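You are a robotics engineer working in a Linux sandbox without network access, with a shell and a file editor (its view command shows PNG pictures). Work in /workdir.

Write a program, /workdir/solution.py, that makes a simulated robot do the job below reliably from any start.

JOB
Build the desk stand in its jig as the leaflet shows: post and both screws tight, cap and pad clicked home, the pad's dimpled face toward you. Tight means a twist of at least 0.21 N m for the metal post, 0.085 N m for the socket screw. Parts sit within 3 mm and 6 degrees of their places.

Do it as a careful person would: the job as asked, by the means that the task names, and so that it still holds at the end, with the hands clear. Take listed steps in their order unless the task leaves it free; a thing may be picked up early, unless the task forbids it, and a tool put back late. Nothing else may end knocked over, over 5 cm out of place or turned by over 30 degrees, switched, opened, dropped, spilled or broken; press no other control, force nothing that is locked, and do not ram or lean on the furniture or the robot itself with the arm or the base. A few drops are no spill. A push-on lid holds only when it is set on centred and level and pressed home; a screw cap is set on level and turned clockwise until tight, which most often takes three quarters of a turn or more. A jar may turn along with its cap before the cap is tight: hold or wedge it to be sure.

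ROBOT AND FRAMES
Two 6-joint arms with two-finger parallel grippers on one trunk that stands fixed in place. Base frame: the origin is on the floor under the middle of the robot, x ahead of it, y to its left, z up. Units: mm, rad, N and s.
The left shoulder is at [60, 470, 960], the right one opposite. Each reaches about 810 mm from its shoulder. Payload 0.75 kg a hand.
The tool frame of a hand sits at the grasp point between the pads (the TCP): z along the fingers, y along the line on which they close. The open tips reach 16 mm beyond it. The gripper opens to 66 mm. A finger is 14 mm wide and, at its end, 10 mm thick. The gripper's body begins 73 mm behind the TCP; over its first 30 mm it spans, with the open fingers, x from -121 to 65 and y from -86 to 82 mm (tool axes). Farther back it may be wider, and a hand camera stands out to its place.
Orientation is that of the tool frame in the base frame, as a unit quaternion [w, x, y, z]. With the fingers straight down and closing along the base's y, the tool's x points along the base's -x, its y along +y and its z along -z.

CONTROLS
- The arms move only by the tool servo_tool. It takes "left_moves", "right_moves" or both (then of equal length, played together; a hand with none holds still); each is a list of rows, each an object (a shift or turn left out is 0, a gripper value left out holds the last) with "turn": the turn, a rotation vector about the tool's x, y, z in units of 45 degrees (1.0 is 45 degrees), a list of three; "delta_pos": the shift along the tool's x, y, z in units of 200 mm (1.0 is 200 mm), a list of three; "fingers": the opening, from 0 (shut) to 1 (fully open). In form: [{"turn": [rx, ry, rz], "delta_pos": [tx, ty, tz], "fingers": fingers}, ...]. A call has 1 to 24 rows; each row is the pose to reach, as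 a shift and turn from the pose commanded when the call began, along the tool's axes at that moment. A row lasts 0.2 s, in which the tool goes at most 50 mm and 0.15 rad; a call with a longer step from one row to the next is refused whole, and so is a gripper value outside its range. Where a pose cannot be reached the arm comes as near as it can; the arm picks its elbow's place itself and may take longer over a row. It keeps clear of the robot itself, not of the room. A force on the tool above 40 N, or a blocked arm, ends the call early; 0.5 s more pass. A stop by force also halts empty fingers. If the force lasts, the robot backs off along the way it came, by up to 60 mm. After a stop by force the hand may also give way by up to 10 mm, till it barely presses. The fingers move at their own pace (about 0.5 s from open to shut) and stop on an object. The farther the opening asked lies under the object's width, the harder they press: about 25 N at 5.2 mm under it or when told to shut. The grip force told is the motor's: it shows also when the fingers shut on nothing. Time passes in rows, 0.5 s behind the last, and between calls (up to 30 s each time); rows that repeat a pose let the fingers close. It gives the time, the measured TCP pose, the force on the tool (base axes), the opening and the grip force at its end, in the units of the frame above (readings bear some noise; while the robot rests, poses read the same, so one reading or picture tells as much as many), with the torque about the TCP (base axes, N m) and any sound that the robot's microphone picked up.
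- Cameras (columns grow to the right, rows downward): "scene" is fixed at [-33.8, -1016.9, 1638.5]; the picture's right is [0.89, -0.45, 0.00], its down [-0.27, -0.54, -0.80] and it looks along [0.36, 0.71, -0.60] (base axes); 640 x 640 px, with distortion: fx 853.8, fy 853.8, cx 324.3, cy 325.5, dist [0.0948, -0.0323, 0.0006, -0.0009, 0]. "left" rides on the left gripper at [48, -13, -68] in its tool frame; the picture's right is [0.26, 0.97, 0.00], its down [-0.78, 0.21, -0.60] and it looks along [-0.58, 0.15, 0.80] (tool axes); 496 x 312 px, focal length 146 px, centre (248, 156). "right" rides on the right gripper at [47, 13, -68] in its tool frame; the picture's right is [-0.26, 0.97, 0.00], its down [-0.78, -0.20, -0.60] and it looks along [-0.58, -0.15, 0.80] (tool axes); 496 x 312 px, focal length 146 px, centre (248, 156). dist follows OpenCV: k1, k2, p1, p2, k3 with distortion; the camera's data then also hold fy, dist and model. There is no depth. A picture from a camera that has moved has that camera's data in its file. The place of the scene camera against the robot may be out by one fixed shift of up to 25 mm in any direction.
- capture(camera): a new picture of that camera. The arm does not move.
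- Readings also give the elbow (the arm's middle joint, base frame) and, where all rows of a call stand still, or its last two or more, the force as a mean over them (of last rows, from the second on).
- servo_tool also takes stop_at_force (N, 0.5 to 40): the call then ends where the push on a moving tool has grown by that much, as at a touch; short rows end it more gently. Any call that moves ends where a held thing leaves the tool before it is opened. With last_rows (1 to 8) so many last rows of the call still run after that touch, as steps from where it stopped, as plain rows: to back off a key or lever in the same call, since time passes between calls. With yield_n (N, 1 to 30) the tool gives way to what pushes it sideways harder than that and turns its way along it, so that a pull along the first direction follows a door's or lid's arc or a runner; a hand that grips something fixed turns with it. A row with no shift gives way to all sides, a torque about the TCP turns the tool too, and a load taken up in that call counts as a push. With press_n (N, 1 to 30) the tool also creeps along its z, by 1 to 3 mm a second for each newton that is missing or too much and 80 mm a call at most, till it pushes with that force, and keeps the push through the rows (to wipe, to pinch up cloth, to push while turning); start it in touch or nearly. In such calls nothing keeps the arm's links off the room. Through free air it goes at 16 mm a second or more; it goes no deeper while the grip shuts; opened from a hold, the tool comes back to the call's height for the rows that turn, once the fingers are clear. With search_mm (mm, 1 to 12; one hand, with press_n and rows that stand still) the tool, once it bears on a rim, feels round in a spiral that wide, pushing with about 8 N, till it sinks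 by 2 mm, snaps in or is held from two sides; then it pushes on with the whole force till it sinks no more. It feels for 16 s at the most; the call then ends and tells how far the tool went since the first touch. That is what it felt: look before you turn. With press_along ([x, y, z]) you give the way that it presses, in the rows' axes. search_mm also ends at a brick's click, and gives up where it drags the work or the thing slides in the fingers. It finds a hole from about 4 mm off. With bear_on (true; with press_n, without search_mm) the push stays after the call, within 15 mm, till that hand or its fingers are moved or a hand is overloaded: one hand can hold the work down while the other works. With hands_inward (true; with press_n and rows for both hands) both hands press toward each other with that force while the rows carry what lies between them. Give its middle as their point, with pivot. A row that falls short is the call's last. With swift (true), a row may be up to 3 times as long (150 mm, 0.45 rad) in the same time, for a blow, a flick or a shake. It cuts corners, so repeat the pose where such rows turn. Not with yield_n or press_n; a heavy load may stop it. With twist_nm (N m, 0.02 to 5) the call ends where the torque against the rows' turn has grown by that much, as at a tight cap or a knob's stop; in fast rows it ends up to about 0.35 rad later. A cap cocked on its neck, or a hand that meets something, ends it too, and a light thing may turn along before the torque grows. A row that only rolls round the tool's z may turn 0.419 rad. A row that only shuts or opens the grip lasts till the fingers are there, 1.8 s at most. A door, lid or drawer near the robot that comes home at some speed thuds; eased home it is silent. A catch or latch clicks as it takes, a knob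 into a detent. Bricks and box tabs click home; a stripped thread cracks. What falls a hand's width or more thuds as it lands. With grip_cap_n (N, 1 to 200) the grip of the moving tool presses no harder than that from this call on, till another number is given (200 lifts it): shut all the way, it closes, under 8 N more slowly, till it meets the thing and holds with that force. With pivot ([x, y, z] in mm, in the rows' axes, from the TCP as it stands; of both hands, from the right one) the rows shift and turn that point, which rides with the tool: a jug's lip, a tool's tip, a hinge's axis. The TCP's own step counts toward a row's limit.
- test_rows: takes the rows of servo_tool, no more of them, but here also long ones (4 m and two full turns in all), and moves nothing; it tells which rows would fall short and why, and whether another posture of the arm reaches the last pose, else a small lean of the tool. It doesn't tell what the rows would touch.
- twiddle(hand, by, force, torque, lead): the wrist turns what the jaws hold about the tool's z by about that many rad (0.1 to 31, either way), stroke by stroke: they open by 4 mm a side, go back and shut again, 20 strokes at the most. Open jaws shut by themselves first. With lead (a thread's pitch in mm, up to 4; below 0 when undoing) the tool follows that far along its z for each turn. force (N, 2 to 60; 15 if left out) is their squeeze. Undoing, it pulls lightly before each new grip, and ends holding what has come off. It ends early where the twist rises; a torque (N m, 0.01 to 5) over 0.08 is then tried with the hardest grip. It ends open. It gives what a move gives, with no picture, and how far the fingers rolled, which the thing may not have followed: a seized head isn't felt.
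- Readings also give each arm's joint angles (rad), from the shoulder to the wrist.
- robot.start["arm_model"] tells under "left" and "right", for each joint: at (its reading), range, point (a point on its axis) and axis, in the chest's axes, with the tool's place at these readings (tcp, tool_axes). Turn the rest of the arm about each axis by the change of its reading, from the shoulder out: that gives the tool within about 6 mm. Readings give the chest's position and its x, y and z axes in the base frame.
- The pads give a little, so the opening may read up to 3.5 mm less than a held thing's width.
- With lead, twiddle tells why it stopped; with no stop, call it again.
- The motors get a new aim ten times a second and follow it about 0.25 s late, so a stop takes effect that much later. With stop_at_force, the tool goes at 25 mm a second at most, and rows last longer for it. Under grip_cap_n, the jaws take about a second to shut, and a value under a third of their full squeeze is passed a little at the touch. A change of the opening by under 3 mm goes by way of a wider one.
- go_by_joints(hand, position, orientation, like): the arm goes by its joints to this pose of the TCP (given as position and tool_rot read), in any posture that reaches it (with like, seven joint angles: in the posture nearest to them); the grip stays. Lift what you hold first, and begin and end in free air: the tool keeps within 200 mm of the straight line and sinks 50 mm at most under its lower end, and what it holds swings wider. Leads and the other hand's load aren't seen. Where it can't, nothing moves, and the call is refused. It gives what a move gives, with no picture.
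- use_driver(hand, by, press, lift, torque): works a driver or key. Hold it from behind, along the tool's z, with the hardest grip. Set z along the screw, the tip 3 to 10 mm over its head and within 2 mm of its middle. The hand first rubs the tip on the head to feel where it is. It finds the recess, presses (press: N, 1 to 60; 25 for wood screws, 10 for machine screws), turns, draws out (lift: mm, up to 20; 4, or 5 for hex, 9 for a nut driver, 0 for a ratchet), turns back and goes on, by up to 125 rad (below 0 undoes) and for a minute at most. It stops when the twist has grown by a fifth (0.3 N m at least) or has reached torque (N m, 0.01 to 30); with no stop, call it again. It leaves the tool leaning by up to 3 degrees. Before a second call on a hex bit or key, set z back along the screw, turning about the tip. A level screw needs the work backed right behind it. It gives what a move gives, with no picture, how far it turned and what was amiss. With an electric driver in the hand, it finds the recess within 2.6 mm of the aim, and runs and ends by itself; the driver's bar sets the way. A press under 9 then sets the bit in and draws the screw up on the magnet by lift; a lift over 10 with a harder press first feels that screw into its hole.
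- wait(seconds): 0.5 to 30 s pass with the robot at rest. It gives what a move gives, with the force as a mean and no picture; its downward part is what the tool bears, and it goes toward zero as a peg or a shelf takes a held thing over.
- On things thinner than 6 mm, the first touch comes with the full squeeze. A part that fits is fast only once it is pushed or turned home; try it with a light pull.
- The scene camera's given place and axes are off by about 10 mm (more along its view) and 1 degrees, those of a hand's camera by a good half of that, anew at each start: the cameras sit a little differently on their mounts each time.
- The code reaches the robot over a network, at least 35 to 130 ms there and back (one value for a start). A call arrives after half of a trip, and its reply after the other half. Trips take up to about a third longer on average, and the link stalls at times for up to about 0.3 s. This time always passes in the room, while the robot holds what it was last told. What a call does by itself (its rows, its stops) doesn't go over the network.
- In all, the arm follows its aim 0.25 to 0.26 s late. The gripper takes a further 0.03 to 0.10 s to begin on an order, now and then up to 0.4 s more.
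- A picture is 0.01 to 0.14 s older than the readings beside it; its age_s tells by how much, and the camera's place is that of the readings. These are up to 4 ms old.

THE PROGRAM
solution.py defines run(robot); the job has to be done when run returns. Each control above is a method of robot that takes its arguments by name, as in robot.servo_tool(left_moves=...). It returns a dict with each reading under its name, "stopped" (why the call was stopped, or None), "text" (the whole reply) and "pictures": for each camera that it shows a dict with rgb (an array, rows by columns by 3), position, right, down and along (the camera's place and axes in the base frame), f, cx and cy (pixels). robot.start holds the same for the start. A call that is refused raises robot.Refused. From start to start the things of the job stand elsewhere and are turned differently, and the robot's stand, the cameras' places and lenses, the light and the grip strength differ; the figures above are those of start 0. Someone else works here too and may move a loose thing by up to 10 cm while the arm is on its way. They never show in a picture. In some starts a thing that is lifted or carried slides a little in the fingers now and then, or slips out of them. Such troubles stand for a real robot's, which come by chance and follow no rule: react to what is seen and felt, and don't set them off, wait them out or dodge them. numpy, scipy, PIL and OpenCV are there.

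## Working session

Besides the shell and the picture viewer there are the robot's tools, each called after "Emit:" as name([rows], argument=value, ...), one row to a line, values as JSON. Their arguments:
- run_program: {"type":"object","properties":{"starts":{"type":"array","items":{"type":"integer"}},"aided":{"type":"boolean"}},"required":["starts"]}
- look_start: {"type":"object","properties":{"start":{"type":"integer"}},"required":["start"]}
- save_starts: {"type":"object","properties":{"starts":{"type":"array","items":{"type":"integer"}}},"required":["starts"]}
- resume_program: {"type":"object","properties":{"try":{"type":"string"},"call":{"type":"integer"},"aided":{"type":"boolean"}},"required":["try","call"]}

Start 0 reads:
time: 0.0
left_position: [348.3, 231.2, 1088.8]
left_tool_rot: [-0.005, 0.0, 1.0, 0.005]
left_force: [-1.0, -0.1, -1.3]
left_moment: [0.02, 0.02, 0.0]
left_finger_gap: 65.9
left_gripper_force: 0.1
left_joint angles: [0.691, 0.066, 0.0, 1.395, 0.0, 1.696, 0.691]
left_elbow: [121.6, 419.9, 1254.1]
right_position: [278.9, -74.7, 1098.9]
right_tool_rot: [-0.003, -0.003, 1.0, -0.006]
right_force: [0.0, -0.2, 0.5]
right_moment: [-0.08, 0.02, 0.0]
right_finger_gap: 65.9
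right_gripper_force: 0.2
right_joint angles: [1.065, 0.379, 0.0, 0.915, 0.002, 1.864, 1.059]
right_elbow: [142.0, -325.6, 1217.5]
chest position: [-0.1, -0.0, 960.0]
chest axes: [[1.0, 0.0004, 0.0], [-0.0004, 1.0, 0.0], [0.0, 0.0, 1.0]]
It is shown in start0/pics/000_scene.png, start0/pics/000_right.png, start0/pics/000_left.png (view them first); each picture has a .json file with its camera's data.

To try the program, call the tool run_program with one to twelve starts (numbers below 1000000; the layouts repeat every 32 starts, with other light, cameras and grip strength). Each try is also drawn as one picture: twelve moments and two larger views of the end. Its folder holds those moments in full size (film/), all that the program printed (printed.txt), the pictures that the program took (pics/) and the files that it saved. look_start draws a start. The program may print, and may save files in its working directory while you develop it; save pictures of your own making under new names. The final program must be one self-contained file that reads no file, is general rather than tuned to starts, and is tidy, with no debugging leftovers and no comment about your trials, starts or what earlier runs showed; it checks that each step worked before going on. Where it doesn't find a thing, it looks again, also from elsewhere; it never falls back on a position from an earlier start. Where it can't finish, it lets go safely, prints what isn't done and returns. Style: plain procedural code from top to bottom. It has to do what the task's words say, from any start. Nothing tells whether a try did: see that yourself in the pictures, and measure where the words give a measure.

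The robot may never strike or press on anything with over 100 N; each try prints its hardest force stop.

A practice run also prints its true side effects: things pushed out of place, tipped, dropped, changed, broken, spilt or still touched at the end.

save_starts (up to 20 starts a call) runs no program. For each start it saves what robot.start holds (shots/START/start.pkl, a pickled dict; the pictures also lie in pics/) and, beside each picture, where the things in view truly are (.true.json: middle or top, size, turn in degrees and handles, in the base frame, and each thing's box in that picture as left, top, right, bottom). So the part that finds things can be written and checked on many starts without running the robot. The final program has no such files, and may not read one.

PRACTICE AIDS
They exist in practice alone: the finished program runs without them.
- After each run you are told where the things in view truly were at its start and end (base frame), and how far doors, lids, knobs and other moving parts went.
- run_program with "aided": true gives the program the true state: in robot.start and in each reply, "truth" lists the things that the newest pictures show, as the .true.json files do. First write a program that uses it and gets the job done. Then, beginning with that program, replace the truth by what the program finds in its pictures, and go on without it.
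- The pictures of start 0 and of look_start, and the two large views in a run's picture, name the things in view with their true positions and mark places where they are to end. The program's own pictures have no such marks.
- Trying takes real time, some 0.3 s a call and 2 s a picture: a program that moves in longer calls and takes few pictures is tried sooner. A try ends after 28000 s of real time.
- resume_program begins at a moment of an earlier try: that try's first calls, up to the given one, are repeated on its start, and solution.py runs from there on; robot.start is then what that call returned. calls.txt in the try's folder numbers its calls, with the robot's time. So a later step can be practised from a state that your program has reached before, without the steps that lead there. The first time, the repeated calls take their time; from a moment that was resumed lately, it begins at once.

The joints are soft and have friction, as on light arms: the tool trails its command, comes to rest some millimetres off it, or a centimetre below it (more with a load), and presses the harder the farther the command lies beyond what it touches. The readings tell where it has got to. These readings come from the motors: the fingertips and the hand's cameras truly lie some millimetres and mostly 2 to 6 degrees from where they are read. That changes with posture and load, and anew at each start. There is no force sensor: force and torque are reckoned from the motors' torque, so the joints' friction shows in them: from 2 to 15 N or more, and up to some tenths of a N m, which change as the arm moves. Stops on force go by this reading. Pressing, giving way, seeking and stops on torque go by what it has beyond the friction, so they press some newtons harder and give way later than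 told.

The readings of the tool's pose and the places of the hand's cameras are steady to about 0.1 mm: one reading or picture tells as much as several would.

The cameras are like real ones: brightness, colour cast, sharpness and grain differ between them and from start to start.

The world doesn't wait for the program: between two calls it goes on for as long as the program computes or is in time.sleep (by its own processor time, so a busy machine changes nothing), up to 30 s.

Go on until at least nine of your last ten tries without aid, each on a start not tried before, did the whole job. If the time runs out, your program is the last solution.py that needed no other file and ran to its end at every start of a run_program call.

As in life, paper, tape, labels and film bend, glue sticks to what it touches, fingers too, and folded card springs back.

```bash
cd /workdir; ls -laR . | head -100; nproc; free -g; python3 -V
```

```text
.:
total 16
drwxr-xr-x  4 agent agent 4096 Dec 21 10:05 .
drwxr-xr-x 22 root  root  4096 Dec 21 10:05 ..
drwxr-xr-x  2 agent agent 4096 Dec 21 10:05 pics
drwxr-xr-x  3 agent agent 4096 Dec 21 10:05 start0

./pics:
total 8
drwxr-xr-x 2 agent agent 4096 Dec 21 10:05 .
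drwxr-xr-x 4 agent agent 4096 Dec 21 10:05 ..

./start0:
total 12
drwxr-xr-x 3 agent agent 4096 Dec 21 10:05 .
drwxr-xr-x 4 agent agent 4096 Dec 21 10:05 ..
drwxr-xr-x 2 agent agent 4096 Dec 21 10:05 pics

./start0/pics:
total 1052
drwxr-xr-x 2 agent agent   4096 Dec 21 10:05 .
drwxr-xr-x 3 agent agent   4096 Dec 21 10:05 ..
-rw-r--r-- 1 agent agent    196 Jan  1  1970 000_left.json
-rw-r--r-- 1 agent agent 217593 Jan  1  1970 000_left.png
-rw-r--r-- 1 agent agent    195 Jan  1  1970 000_right.json
-rw-r--r-- 1 agent agent 240186 Jan  1  1970 000_right.png
-rw-r--r-- 1 agent agent    277 Jan  1  1970 000_scene.json
-rw-r--r-- 1 agent agent 590245 Jan  1  1970 000_scene.png
2
               total        used        free      shared  buff/cache   available
Mem:               3           0           3           0           0           3
Swap:              0           0           0
Python 3.13.15
```

View /workdir/start0/pics/000_scene.png

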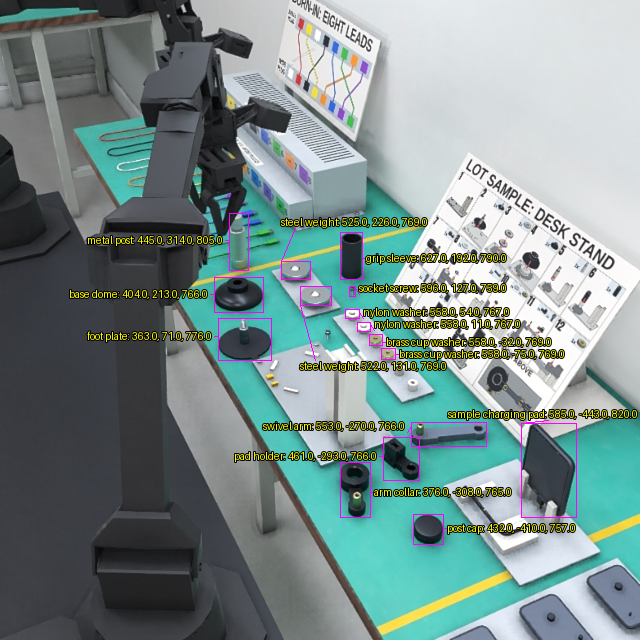

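View /workdir/start0/pics/000_right.png

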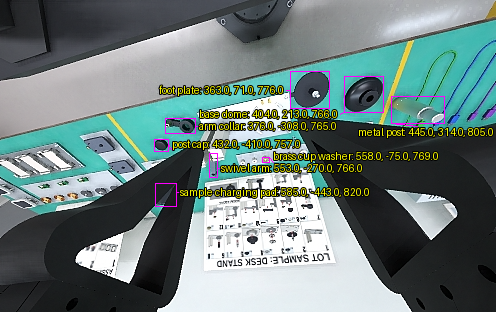

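View /workdir/start0/pics/000_left.png

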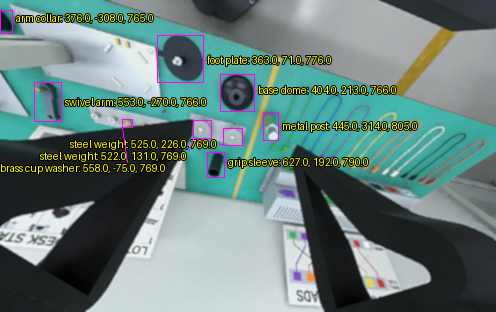

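Emit:
save_starts(starts=[0,1,2,3,4,5,6,7,8,9,10,11,12,13,14,15])

```text
shots/0: start.pkl, pics/000_scene.true.json, pics/000_right.true.json, pics/000_left.true.json
shots/1: start.pkl, pics/000_scene.true.json, pics/000_right.true.json, pics/000_left.true.json
shots/2: start.pkl, pics/000_scene.true.json, pics/000_right.true.json, pics/000_left.true.json
shots/3: start.pkl, pics/000_scene.true.json, pics/000_right.true.json, pics/000_left.true.json
shots/4: start.pkl, pics/000_scene.true.json, pics/000_right.true.json, pics/000_left.true.json
shots/5: start.pkl, pics/000_scene.true.json, pics/000_right.true.json, pics/000_left.true.json
shots/6: start.pkl, pics/000_scene.true.json, pics/000_right.true.json, pics/000_left.true.json
shots/7: start.pkl, pics/000_scene.true.json, pics/000_right.true.json, pics/000_left.true.json
shots/8: start.pkl, pics/000_scene.true.json, pics/000_right.true.json, pics/000_left.true.json
shots/9: start.pkl, pics/000_scene.true.json, pics/000_right.true.json, pics/000_left.true.json
shots/10: start.pkl, pics/000_scene.true.json, pics/000_right.true.json, pics/000_left.true.json
shots/11: start.pkl, pics/000_scene.true.json, pics/000_right.true.json, pics/000_left.true.json
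shots/12: start.pkl, pics/000_scene.true.json, pics/000_right.true.json, pics/000_left.true.json
shots/13: start.pkl, pics/000_scene.true.json, pics/000_right.true.json, pics/000_left.true.json
shots/14: start.pkl, pics/000_scene.true.json, pics/000_right.true.json, pics/000_left.true.json
shots/15: start.pkl, pics/000_scene.true.json, pics/000_right.true.json, pics/000_left.true.json
```

```bash
cd /workdir; cat start0/pics/*.json; pip list 2>/dev/null; which gcc g++ cc clang; lscpu | head -20
```

```text
{"position": [300.8, 218.0, 1156.9], "right": [-0.2561, 0.9666, 0.0123], "down": [0.7813, 0.1995, 0.5915], "along": [0.5692, 0.1612, -0.8063], "f": 145.9, "cx": 248.0, "cy": 156.0, "age_s": 0.045}{"position": [231.4, -60.9, 1166.3], "right": [0.25, 0.9682, -0.0135], "down": [0.7808, -0.1934, 0.5941], "along": [0.5726, -0.1592, -0.8042], "f": 145.9, "cx": 248.0, "cy": 156.0, "age_s": 0.04}{"position": [-33.8, -1016.9, 1638.5], "right": [0.8941, -0.4479, 0.0], "down": [-0.2707, -0.5403, -0.7967], "along": [0.3568, 0.7124, -0.6043], "f": 853.8, "cx": 324.3, "cy": 325.5, "fy": 853.8, "dist": [0.0948, -0.0323, 0.0006, -0.0009, 0], "model": "radial", "age_s": 0.035}which: no gcc in (/usr/local/sbin:/usr/local/bin:/usr/sbin:/usr/bin:/sbin:/bin)
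which: no g++ in (/usr/local/sbin:/usr/local/bin:/usr/sbin:/usr/bin:/sbin:/bin)
which: no cc in (/usr/local/sbin:/usr/local/bin:/usr/sbin:/usr/bin:/sbin:/bin)
which: no clang in (/usr/local/sbin:/usr/local/bin:/usr/sbin:/usr/bin:/sbin:/bin)
bash: lscpu: command not found
```

```bash
cd /workdir; ls -la shots/0 shots/0/pics; cat shots/0/pics/000_scene.true.json; python3 -c "
import pickle,numpy,scipy,cv2,PIL
print(numpy.__version__,scipy.__version__,cv2.__version__,PIL.__version__)
s=pickle.load(open('shots/0/start.pkl','rb'))
for k,v in s.items():
    if k=='pictures':
        for c,p in v.items(): print(c,{a:(b if a!='rgb' else b.shape) for a,b in p.items()})
    else: print(k,repr(v))
"; python3 -c "import matplotlib; print(matplotlib.__version__)"; python3 -c "import numba"; python3 -c "import torch";python3 -c "import sklearn"; python3 -c "import mujoco"
```

```text
shots/0:
total 2124
drwxr-xr-x  3 agent agent    4096 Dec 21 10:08 .
drwxr-xr-x 18 agent agent    4096 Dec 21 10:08 ..
drwxr-xr-x  2 agent agent    4096 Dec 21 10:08 pics
-rw-r--r--  1 agent agent 2162081 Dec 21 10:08 start.pkl

shots/0/pics:
total 1048
drwxr-xr-x 2 agent agent   4096 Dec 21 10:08 .
drwxr-xr-x 3 agent agent   4096 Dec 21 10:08 ..
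-rw-r--r-- 1 agent agent    196 Jan  1  1970 000_left.json
-rw-r--r-- 1 agent agent 212869 Jan  1  1970 000_left.png
-rw-r--r-- 1 agent agent   2544 Jan  1  1970 000_left.true.json
-rw-r--r-- 1 agent agent    195 Jan  1  1970 000_right.json
-rw-r--r-- 1 agent agent 236794 Jan  1  1970 000_right.png
-rw-r--r-- 1 agent agent   2523 Jan  1  1970 000_right.true.json
-rw-r--r-- 1 agent agent    277 Jan  1  1970 000_scene.json
-rw-r--r-- 1 agent agent 588732 Jan  1  1970 000_scene.png
-rw-r--r-- 1 agent agent   2758 Jan  1  1970 000_scene.true.json
{"time_s": 0.0, "things": [{"name": "foot plate", "centre": [363.0, 71.0, 776.0], "size": [90.0, 102.0, 52.0], "yaw": 0.0, "tilt": 0, "foot_top_z": [750.0, 802.0], "box": [218, 318, 271, 360]}, {"name": "steel weight", "centre": [525.0, 226.0, 769.0], "size": [56.0, 56.0, 6.0], "yaw": -91.0, "tilt": 0, "foot_top_z": [766.0, 772.0], "box": [281, 261, 310, 279]}, {"name": "steel weight", "centre": [522.0, 131.0, 769.0], "size": [56.0, 56.0, 6.0], "yaw": -91.0, "tilt": 0, "foot_top_z": [766.0, 772.0], "box": [300, 286, 331, 305]}, {"name": "base dome", "centre": [404.0, 213.0, 766.0], "size": [90.0, 90.0, 33.0], "yaw": 24.0, "tilt": 0, "foot_top_z": [750.0, 783.0], "box": [214, 277, 263, 312]}, {"name": "grip sleeve", "centre": [627.0, 192.0, 790.0], "size": [40.0, 40.0, 80.0], "yaw": 33.0, "tilt": 0, "foot_top_z": [750.0, 830.0], "box": [340, 232, 362, 279]}, {"name": "arm collar", "centre": [376.0, -308.0, 765.0], "size": [83.0, 42.0, 30.0], "yaw": -114.0, "tilt": 0, "foot_top_z": [750.0, 781.0], "box": [340, 462, 370, 517]}, {"name": "swivel arm", "centre": [553.0, -270.0, 766.0], "size": [113.0, 24.0, 32.0], "yaw": 162.0, "tilt": 0, "foot_top_z": [750.0, 782.0], "box": [411, 422, 486, 446]}, {"name": "pad holder", "centre": [461.0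, -293.0, 766.0], "size": [58.0, 24.0, 32.0], "yaw": 103.0, "tilt": 0, "foot_top_z": [750.0, 782.0], "box": [383, 437, 419, 480]}, {"name": "nylon washer", "centre": [558.0, 54.0, 767.0], "size": [24.0, 24.0, 2.0], "yaw": -90.0, "tilt": 0, "foot_top_z": [766.0, 768.0], "box": [345, 309, 359, 318]}, {"name": "brass cup washer", "centre": [558.0, -32.0, 769.0], "size": [22.0, 22.0, 6.0], "yaw": -90.0, "tilt": 0, "foot_top_z": [766.0, 771.0], "box": [369, 334, 382, 345]}, {"name": "nylon washer", "centre": [558.0, 11.0, 767.0], "size": [24.0, 24.0, 2.0], "yaw": -90.0, "tilt": 0, "foot_top_z": [766.0, 768.0], "box": [357, 322, 370, 331]}, {"name": "brass cup washer", "centre": [558.0, -75.0, 769.0], "size": [22.0, 22.0, 6.0], "yaw": -90.0, "tilt": 0, "foot_top_z": [766.0, 771.0], "box": [381, 348, 395, 359]}, {"name": "metal post", "centre": [445.0, 314.0, 805.0], "size": [32.0, 32.0, 111.0], "yaw": 137.0, "tilt": 0, "foot_top_z": [750.0, 861.0], "box": [229, 213, 248, 270]}, {"name": "post cap", "centre": [432.0, -410.0, 757.0], "size": [39.0, 39.0, 15.0], "yaw": -170.0, "tilt": 0, "foot_top_z": [750.0, 765.0], "box": [413, 514, 443, 544]}, {"name": "sample charging pad", "centre": [585.0, -443.0, 820.0], "size": [86.0, 8.0, 123.0], "yaw": -91.0, "tilt": 0, "foot_top_z": [759.0, 882.0], "box": [521, 423, 576, 517]}, {"name": "socket screw", "centre": [596.0, 127.0, 759.0], "size": [10.0, 10.0, 18.0], "yaw": -139.0, "tilt": 0, "foot_top_z": [750.0, 768.0], "box": [349, 286, 355, 296]}]}2.3.5 1.16.1 4.12.0 12.3.0
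stopped None
text 'time: 0.0\nleft_position: [348.3, 231.2, 1088.8]\nleft_tool_rot: [-0.005, 0.0, 1.0, 0.005]\nleft_force: [-1.0, -0.1, -1.3]\nleft_moment: [0.02, 0.02, 0.0]\nleft_finger_gap: 65.9\nleft_gripper_force: 0.1\nleft_joint angles: [0.691, 0.066, 0.0, 1.395, 0.0, 1.696, 0.691]\nleft_elbow: [121.6, 419.9, 1254.1]\nright_position: [278.9, -74.7, 1098.9]\nright_tool_rot: [-0.003, -0.003, 1.0, -0.006]\nright_force: [0.0, -0.2, 0.5]\nright_moment: [-0.08, 0.02, 0.0]\nright_finger_gap: 65.9\nright_gripper_force: 0.2\nright_joint angles: [1.065, 0.379, 0.0, 0.915, 0.002, 1.864, 1.059]\nright_elbow: [142.0, -325.6, 1217.5]\nchest position: [-0.1, -0.0, 960.0]\nchest axes: [[1.0, 0.0004, 0.0], [-0.0004, 1.0, 0.0], [0.0, 0.0, 1.0]]'
time 0.0
left_position [348.3, 231.2, 1088.8]
left_tool_rot [-0.005, 0.0, 1.0, 0.005]
left_force [-1.0, -0.1, -1.3]
left_moment [0.02, 0.02, 0.0]
left_finger_gap 65.9
left_gripper_force 0.1
left_joint angles [0.691, 0.066, 0.0, 1.395, 0.0, 1.696, 0.691]
left_elbow [121.6, 419.9, 1254.1]
right_position [278.9, -74.7, 1098.9]
right_tool_rot [-0.003, -0.003, 1.0, -0.006]
right_force [0.0, -0.2, 0.5]
right_moment [-0.08, 0.02, 0.0]
right_finger_gap 65.9
right_gripper_force 0.2
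right_joint angles [1.065, 0.379, 0.0, 0.915, 0.002, 1.864, 1.059]
right_elbow [142.0, -325.6, 1217.5]
chest position [-0.1, -0.0, 960.0]
chest axes [[1.0, 0.0004, 0.0], [-0.0004, 1.0, 0.0], [0.0, 0.0, 1.0]]
scene {'position': array([  -33.8, -1016.9,  1638.5]), 'right': array([ 0.8941, -0.4479,  0.    ]), 'down': array([-0.2707, -0.5403, -0.7967]), 'along': array([ 0.3568,  0.7124, -0.6043]), 'f': 853.8, 'cx': 324.3, 'cy': 325.5, 'fy': 853.8, 'dist': array([ 0.0948, -0.0323,  0.0006, -0.0009,  0.    ]), 'model': 'radial', 'age_s': 0.035, 'rgb': (640, 640, 3)}
right {'position': array([ 231.4,  -60.9, 1166.3]), 'right': array([ 0.25  ,  0.9682, -0.0135]), 'down': array([ 0.7808, -0.1934,  0.5941]), 'along': array([ 0.5726, -0.1592, -0.8042]), 'f': 145.9, 'cx': 248.0, 'cy': 156.0, 'age_s': 0.04, 'rgb': (312, 496, 3)}
left {'position': array([ 300.8,  218. , 1156.9]), 'right': array([-0.2561,  0.9666,  0.0123]), 'down': array([0.7813, 0.1995, 0.5915]), 'along': array([ 0.5692,  0.1612, -0.8063]), 'f': 145.9, 'cx': 248.0, 'cy': 156.0, 'age_s': 0.045, 'rgb': (312, 496, 3)}
arm_model {'left': {'at': [0.69185, 0.06632, 0.0, 1.39382, -0.00017, 1.69681, 0.69028], 'range': [[-3.05433, 3.05433], [-1.81514, 1.22173], [0.0, 0.0], [0.03491, 3.10669], [-3.05433, 3.05433], [-1.8326, 2.19911], [-3.05433, 3.05433]], 'point': [[60.0, 470.0, -48.0], [60.0, 470.0, 0.0], [60.0, 470.0, 0.0], [121.1, 419.4, 295.4], [274.1, 292.6, 317.5], [350.7, 229.2, 328.5], [349.4, 230.2, 223.8]], 'axis': [[0.0, 0.0, -1.0], [0.638, 0.77, 0.0], [0.0, 0.0, 0.0], [0.638, 0.77, 0.0], [-0.7653, 0.6341, -0.1105], [0.638, 0.77, 0.0001], [0.0117, -0.0099, 0.9999]], 'slides': [False, False, False, False, False, False, False], 'tcp': [348.4, 231.2, 128.8], 'tool_axes': [[-0.9999, 0.0007, 0.011], [0.0008, 1.0, 0.0099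], [-0.011, 0.0099, -0.9999]]}, 'right': {'at': [1.06483, 0.37856, 0.0, 0.91508, 0.0014, 1.86331, 1.05889], 'range': [[-3.05433, 3.05433], [-1.81514, 1.22173], [0.0, 0.0], [0.03491, 3.10669], [-3.05433, 3.05433], [-1.8326, 2.19911], [-3.05433, 3.05433]], 'point': [[60.0, -470.0, -48.1], [60.0, -470.0, 0.0], [60.0, -470.0, 0.0], [140.6, -324.6, 256.8], [233.8, -156.4, 311.5], [280.4, -72.2, 338.9], [279.5, -73.6, 234.1]], 'axis': [[0.0, 0.0, 1.0], [-0.8747, 0.4847, 0.0], [0.0, 0.0, 0.0], [-0.8747, 0.4847, 0.0], [0.4662, 0.8413, 0.2737], [-0.8748, 0.4844, 0.0013], [-0.0085, -0.0127, -0.9999]], 'slides': [False, False, False, False, False, False, False], 'tcp': [278.8, -74.8, 139.1], 'tool_axes': [[-1.0, -0.0055, 0.0078], [-0.0055, 0.9999, -0.0127], [-0.0077, -0.0127, -0.9999]]}}Traceback (most recent call last):
  File "<string>", line 1, in <module>
    import matplotlib; print(matplotlib.__version__)
    ^^^^^^^^^^^^^^^^^
ModuleNotFoundError: No module named 'matplotlib'
Traceback (most recent call last):
  File "<string>", line 1, in <module>
    import numba
ModuleNotFoundError: No module named 'numba'
Traceback (most recent call last):
  File "<string>", line 1, in <module>
    import torch
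ModuleNotFoundError: No module named 'torch'
Traceback (most recent call last):
  File "<string>", line 1, in <module>
    import sklearn
ModuleNotFoundError: No module named 'sklearn'
```

```bash
cd /workdir; mkdir -p v; python3 -c "
from PIL import Image
im=Image.open('shots/0/pics/000_scene.png')
im.crop((380,140,640,450)).resize((1300,1550),Image.LANCZOS).save('v/leaf0.png')
im.crop((200,200,620,600)).resize((1470,1400),Image.LANCZOS).save('v/parts0.png')
W=Image.new('RGB',(1920,1280))
for i in range(6): W.paste(Image.open(f'shots/{i+1}/pics/000_scene.png'),((i%3)*640,(i//3)*640))
W.save('v/scenes.png')
"
```

```text
(no output)
```

View /workdir/v/leaf0.png

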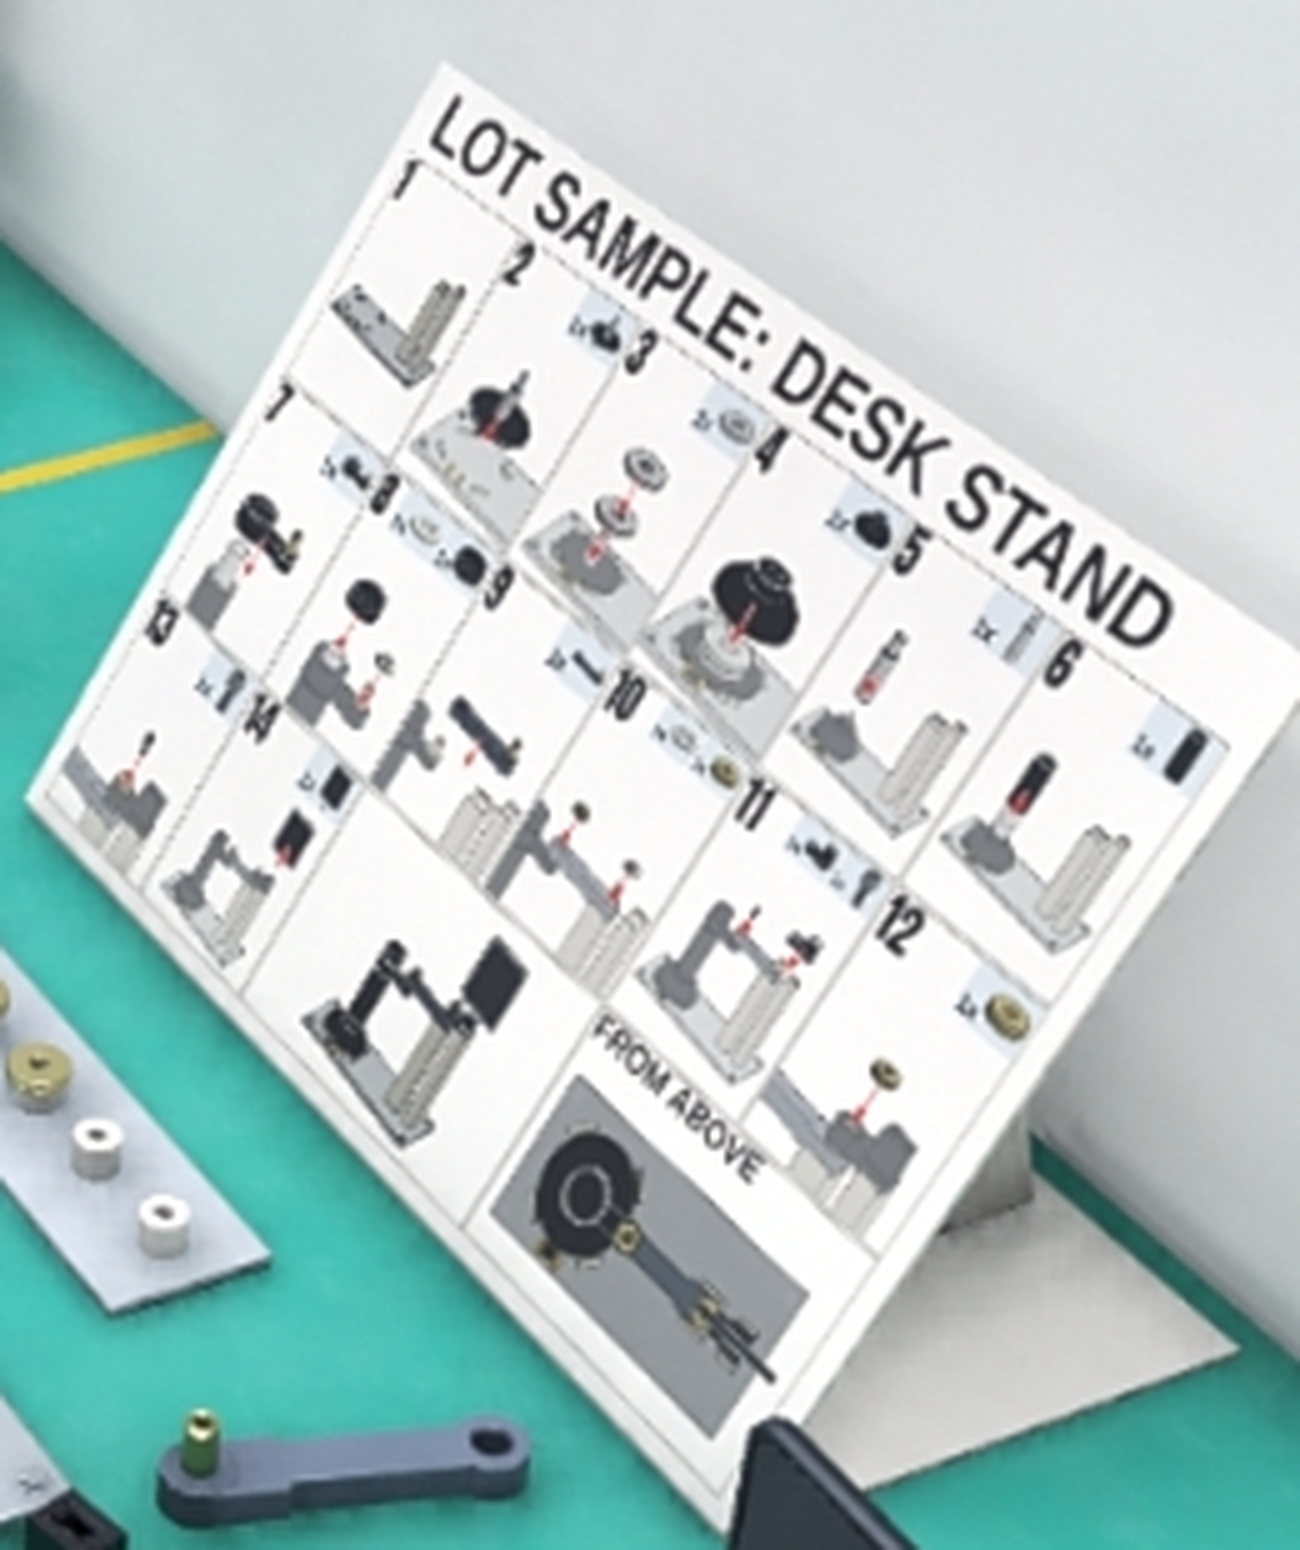

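View /workdir/v/parts0.png

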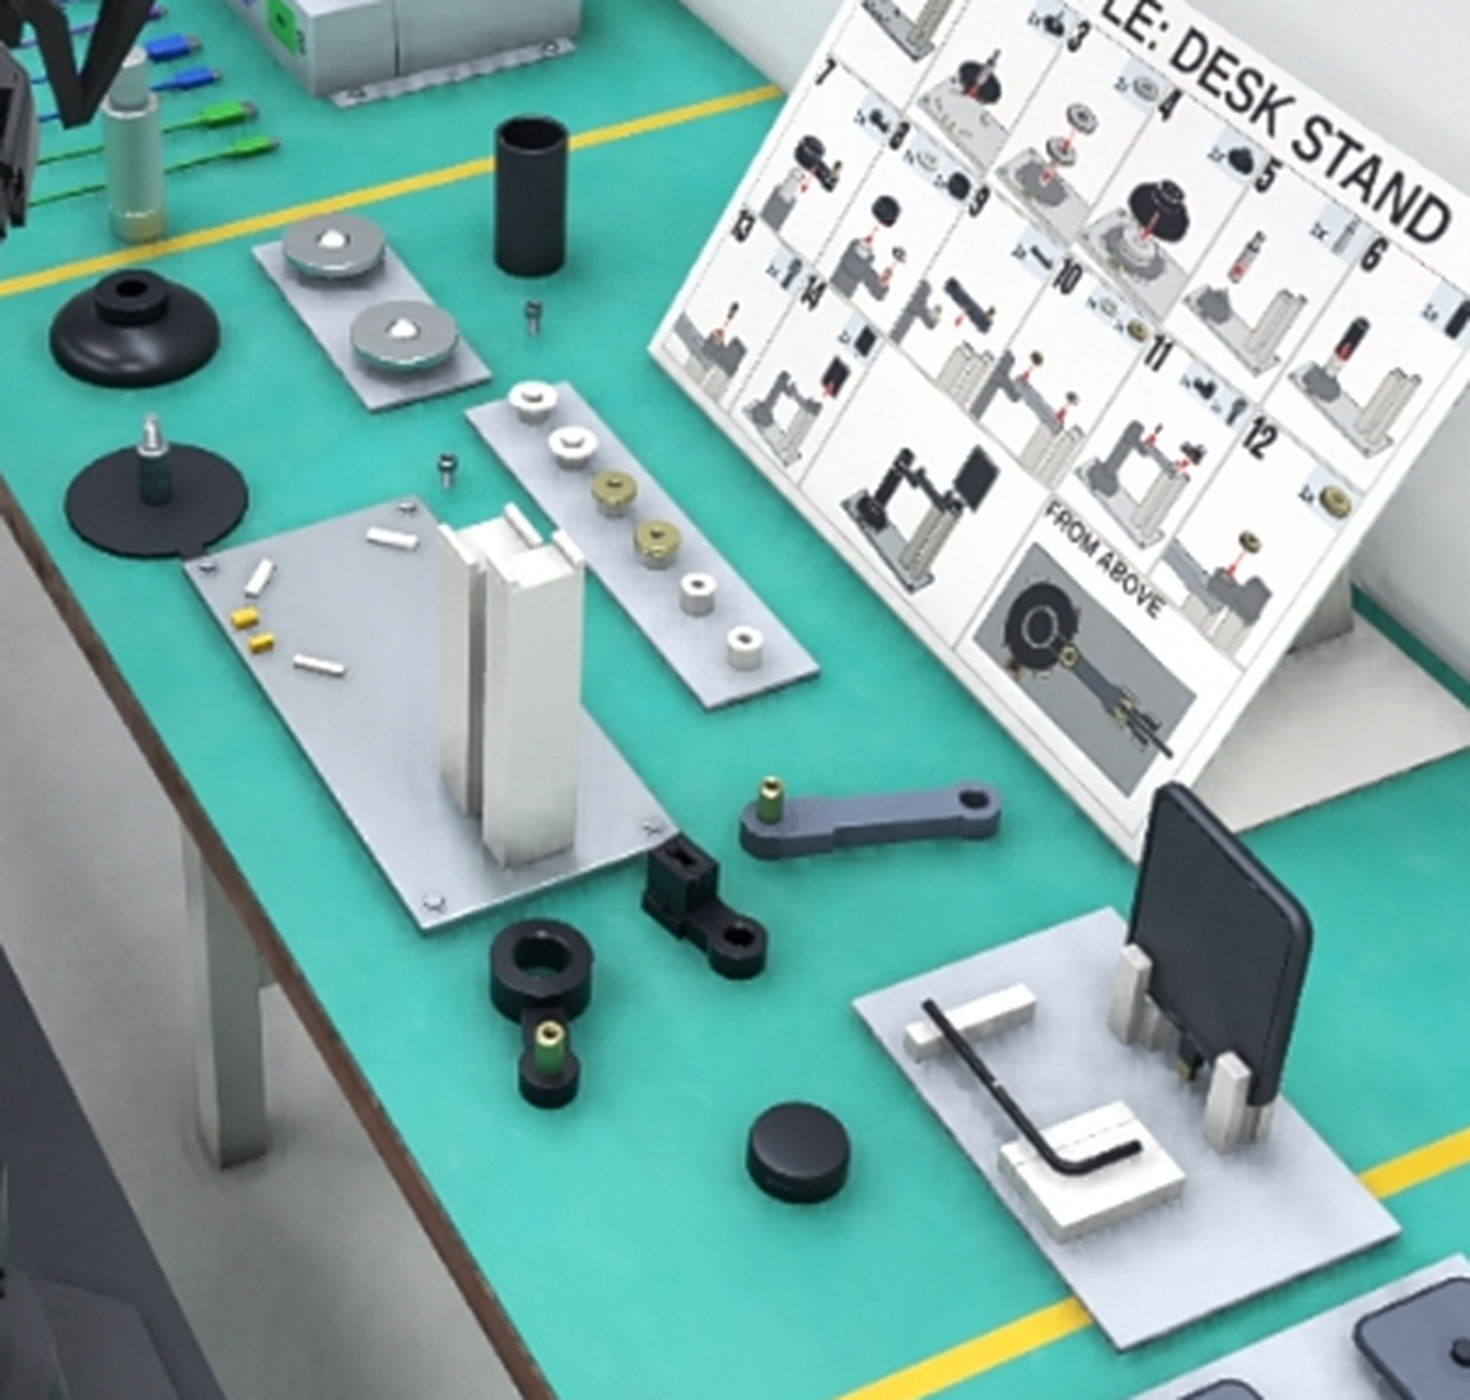

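View /workdir/v/scenes.png

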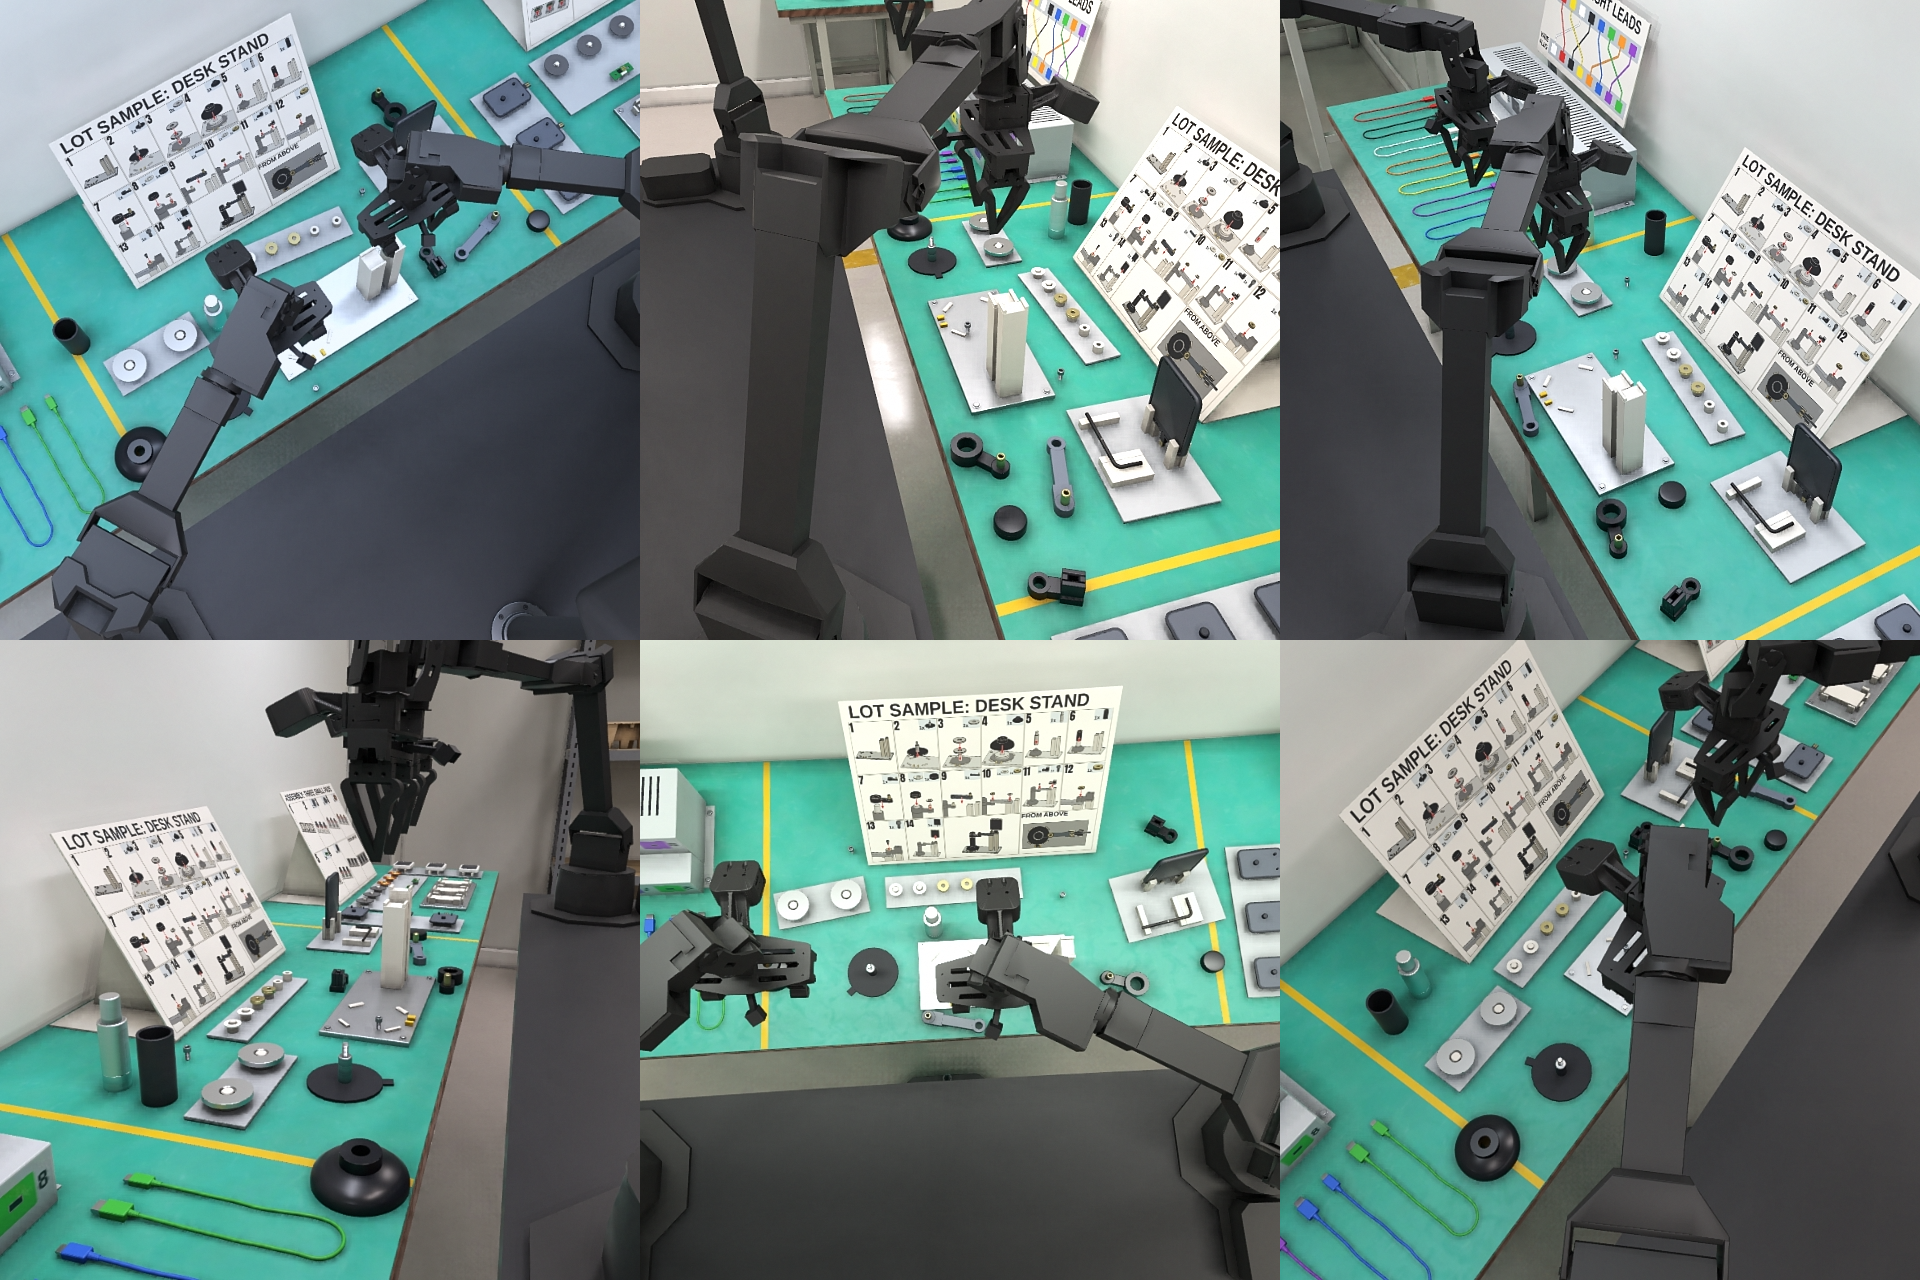

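Emit:
save_starts(starts=[16,17,18,19,20,21,22,23,24,25,26,27,28,29,30,31])

```text
shots/16: start.pkl, pics/000_scene.true.json, pics/000_right.true.json, pics/000_left.true.json
shots/17: start.pkl, pics/000_scene.true.json, pics/000_right.true.json, pics/000_left.true.json
shots/18: start.pkl, pics/000_scene.true.json, pics/000_right.true.json, pics/000_left.true.json
shots/19: start.pkl, pics/000_scene.true.json, pics/000_right.true.json, pics/000_left.true.json
shots/20: start.pkl, pics/000_scene.true.json, pics/000_right.true.json, pics/000_left.true.json
shots/21: start.pkl, pics/000_scene.true.json, pics/000_right.true.json, pics/000_left.true.json
shots/22: start.pkl, pics/000_scene.true.json, pics/000_right.true.json, pics/000_left.true.json
shots/23: start.pkl, pics/000_scene.true.json, pics/000_right.true.json, pics/000_left.true.json
shots/24: start.pkl, pics/000_scene.true.json, pics/000_right.true.json, pics/000_left.true.json
shots/25: start.pkl, pics/000_scene.true.json, pics/000_right.true.json, pics/000_left.true.json
shots/26: start.pkl, pics/000_scene.true.json, pics/000_right.true.json, pics/000_left.true.json
shots/27: start.pkl, pics/000_scene.true.json, pics/000_right.true.json, pics/000_left.true.json
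shots/28: start.pkl, pics/000_scene.true.json, pics/000_right.true.json, pics/000_left.true.json
shots/29: start.pkl, pics/000_scene.true.json, pics/000_right.true.json, pics/000_left.true.json
shots/30: start.pkl, pics/000_scene.true.json, pics/000_right.true.json, pics/000_left.true.json
shots/31: start.pkl, pics/000_scene.true.json, pics/000_right.true.json, pics/000_left.true.json
```

Emit:
look_start(start=5)

```text
time: 0.0
left_position: [301.5, 185.4, 1077.5]
left_tool_rot: [-0.004, 0.001, 1.0, 0.006]
left_force: [-0.1, 0.5, 0.0]
left_moment: [0.0, -0.03, 0.0]
left_finger_gap: 66.0
left_gripper_force: 0.1
left_joint angles: [0.867, 0.058, 0.0, 1.442, 0.0, 1.656, 0.864]
left_elbow: [113.0, 409.2, 1256.6]
right_position: [269.6, -102.3, 1062.6]
right_tool_rot: [-0.004, -0.003, 1.0, -0.004]
right_force: [0.8, 0.7, 0.8]
right_moment: [-0.04, 0.02, 0.01]
right_finger_gap: 66.1
right_gripper_force: 0.0
right_joint angles: [1.051, 0.23, 0.0, 1.262, 0.002, 1.662, 1.044]
right_elbow: [124.2, -358.4, 1235.9]
chest position: [0.0, 0.1, 960.0]
chest axes: [[1.0, 0.0, 0.0], [0.0, 1.0, 0.0], [0.0, 0.0, 1.0]]
pictures: runs/003_start5/pics/000_scene.png, runs/003_start5/pics/000_right.png, runs/003_start5/pics/000_left.png
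```

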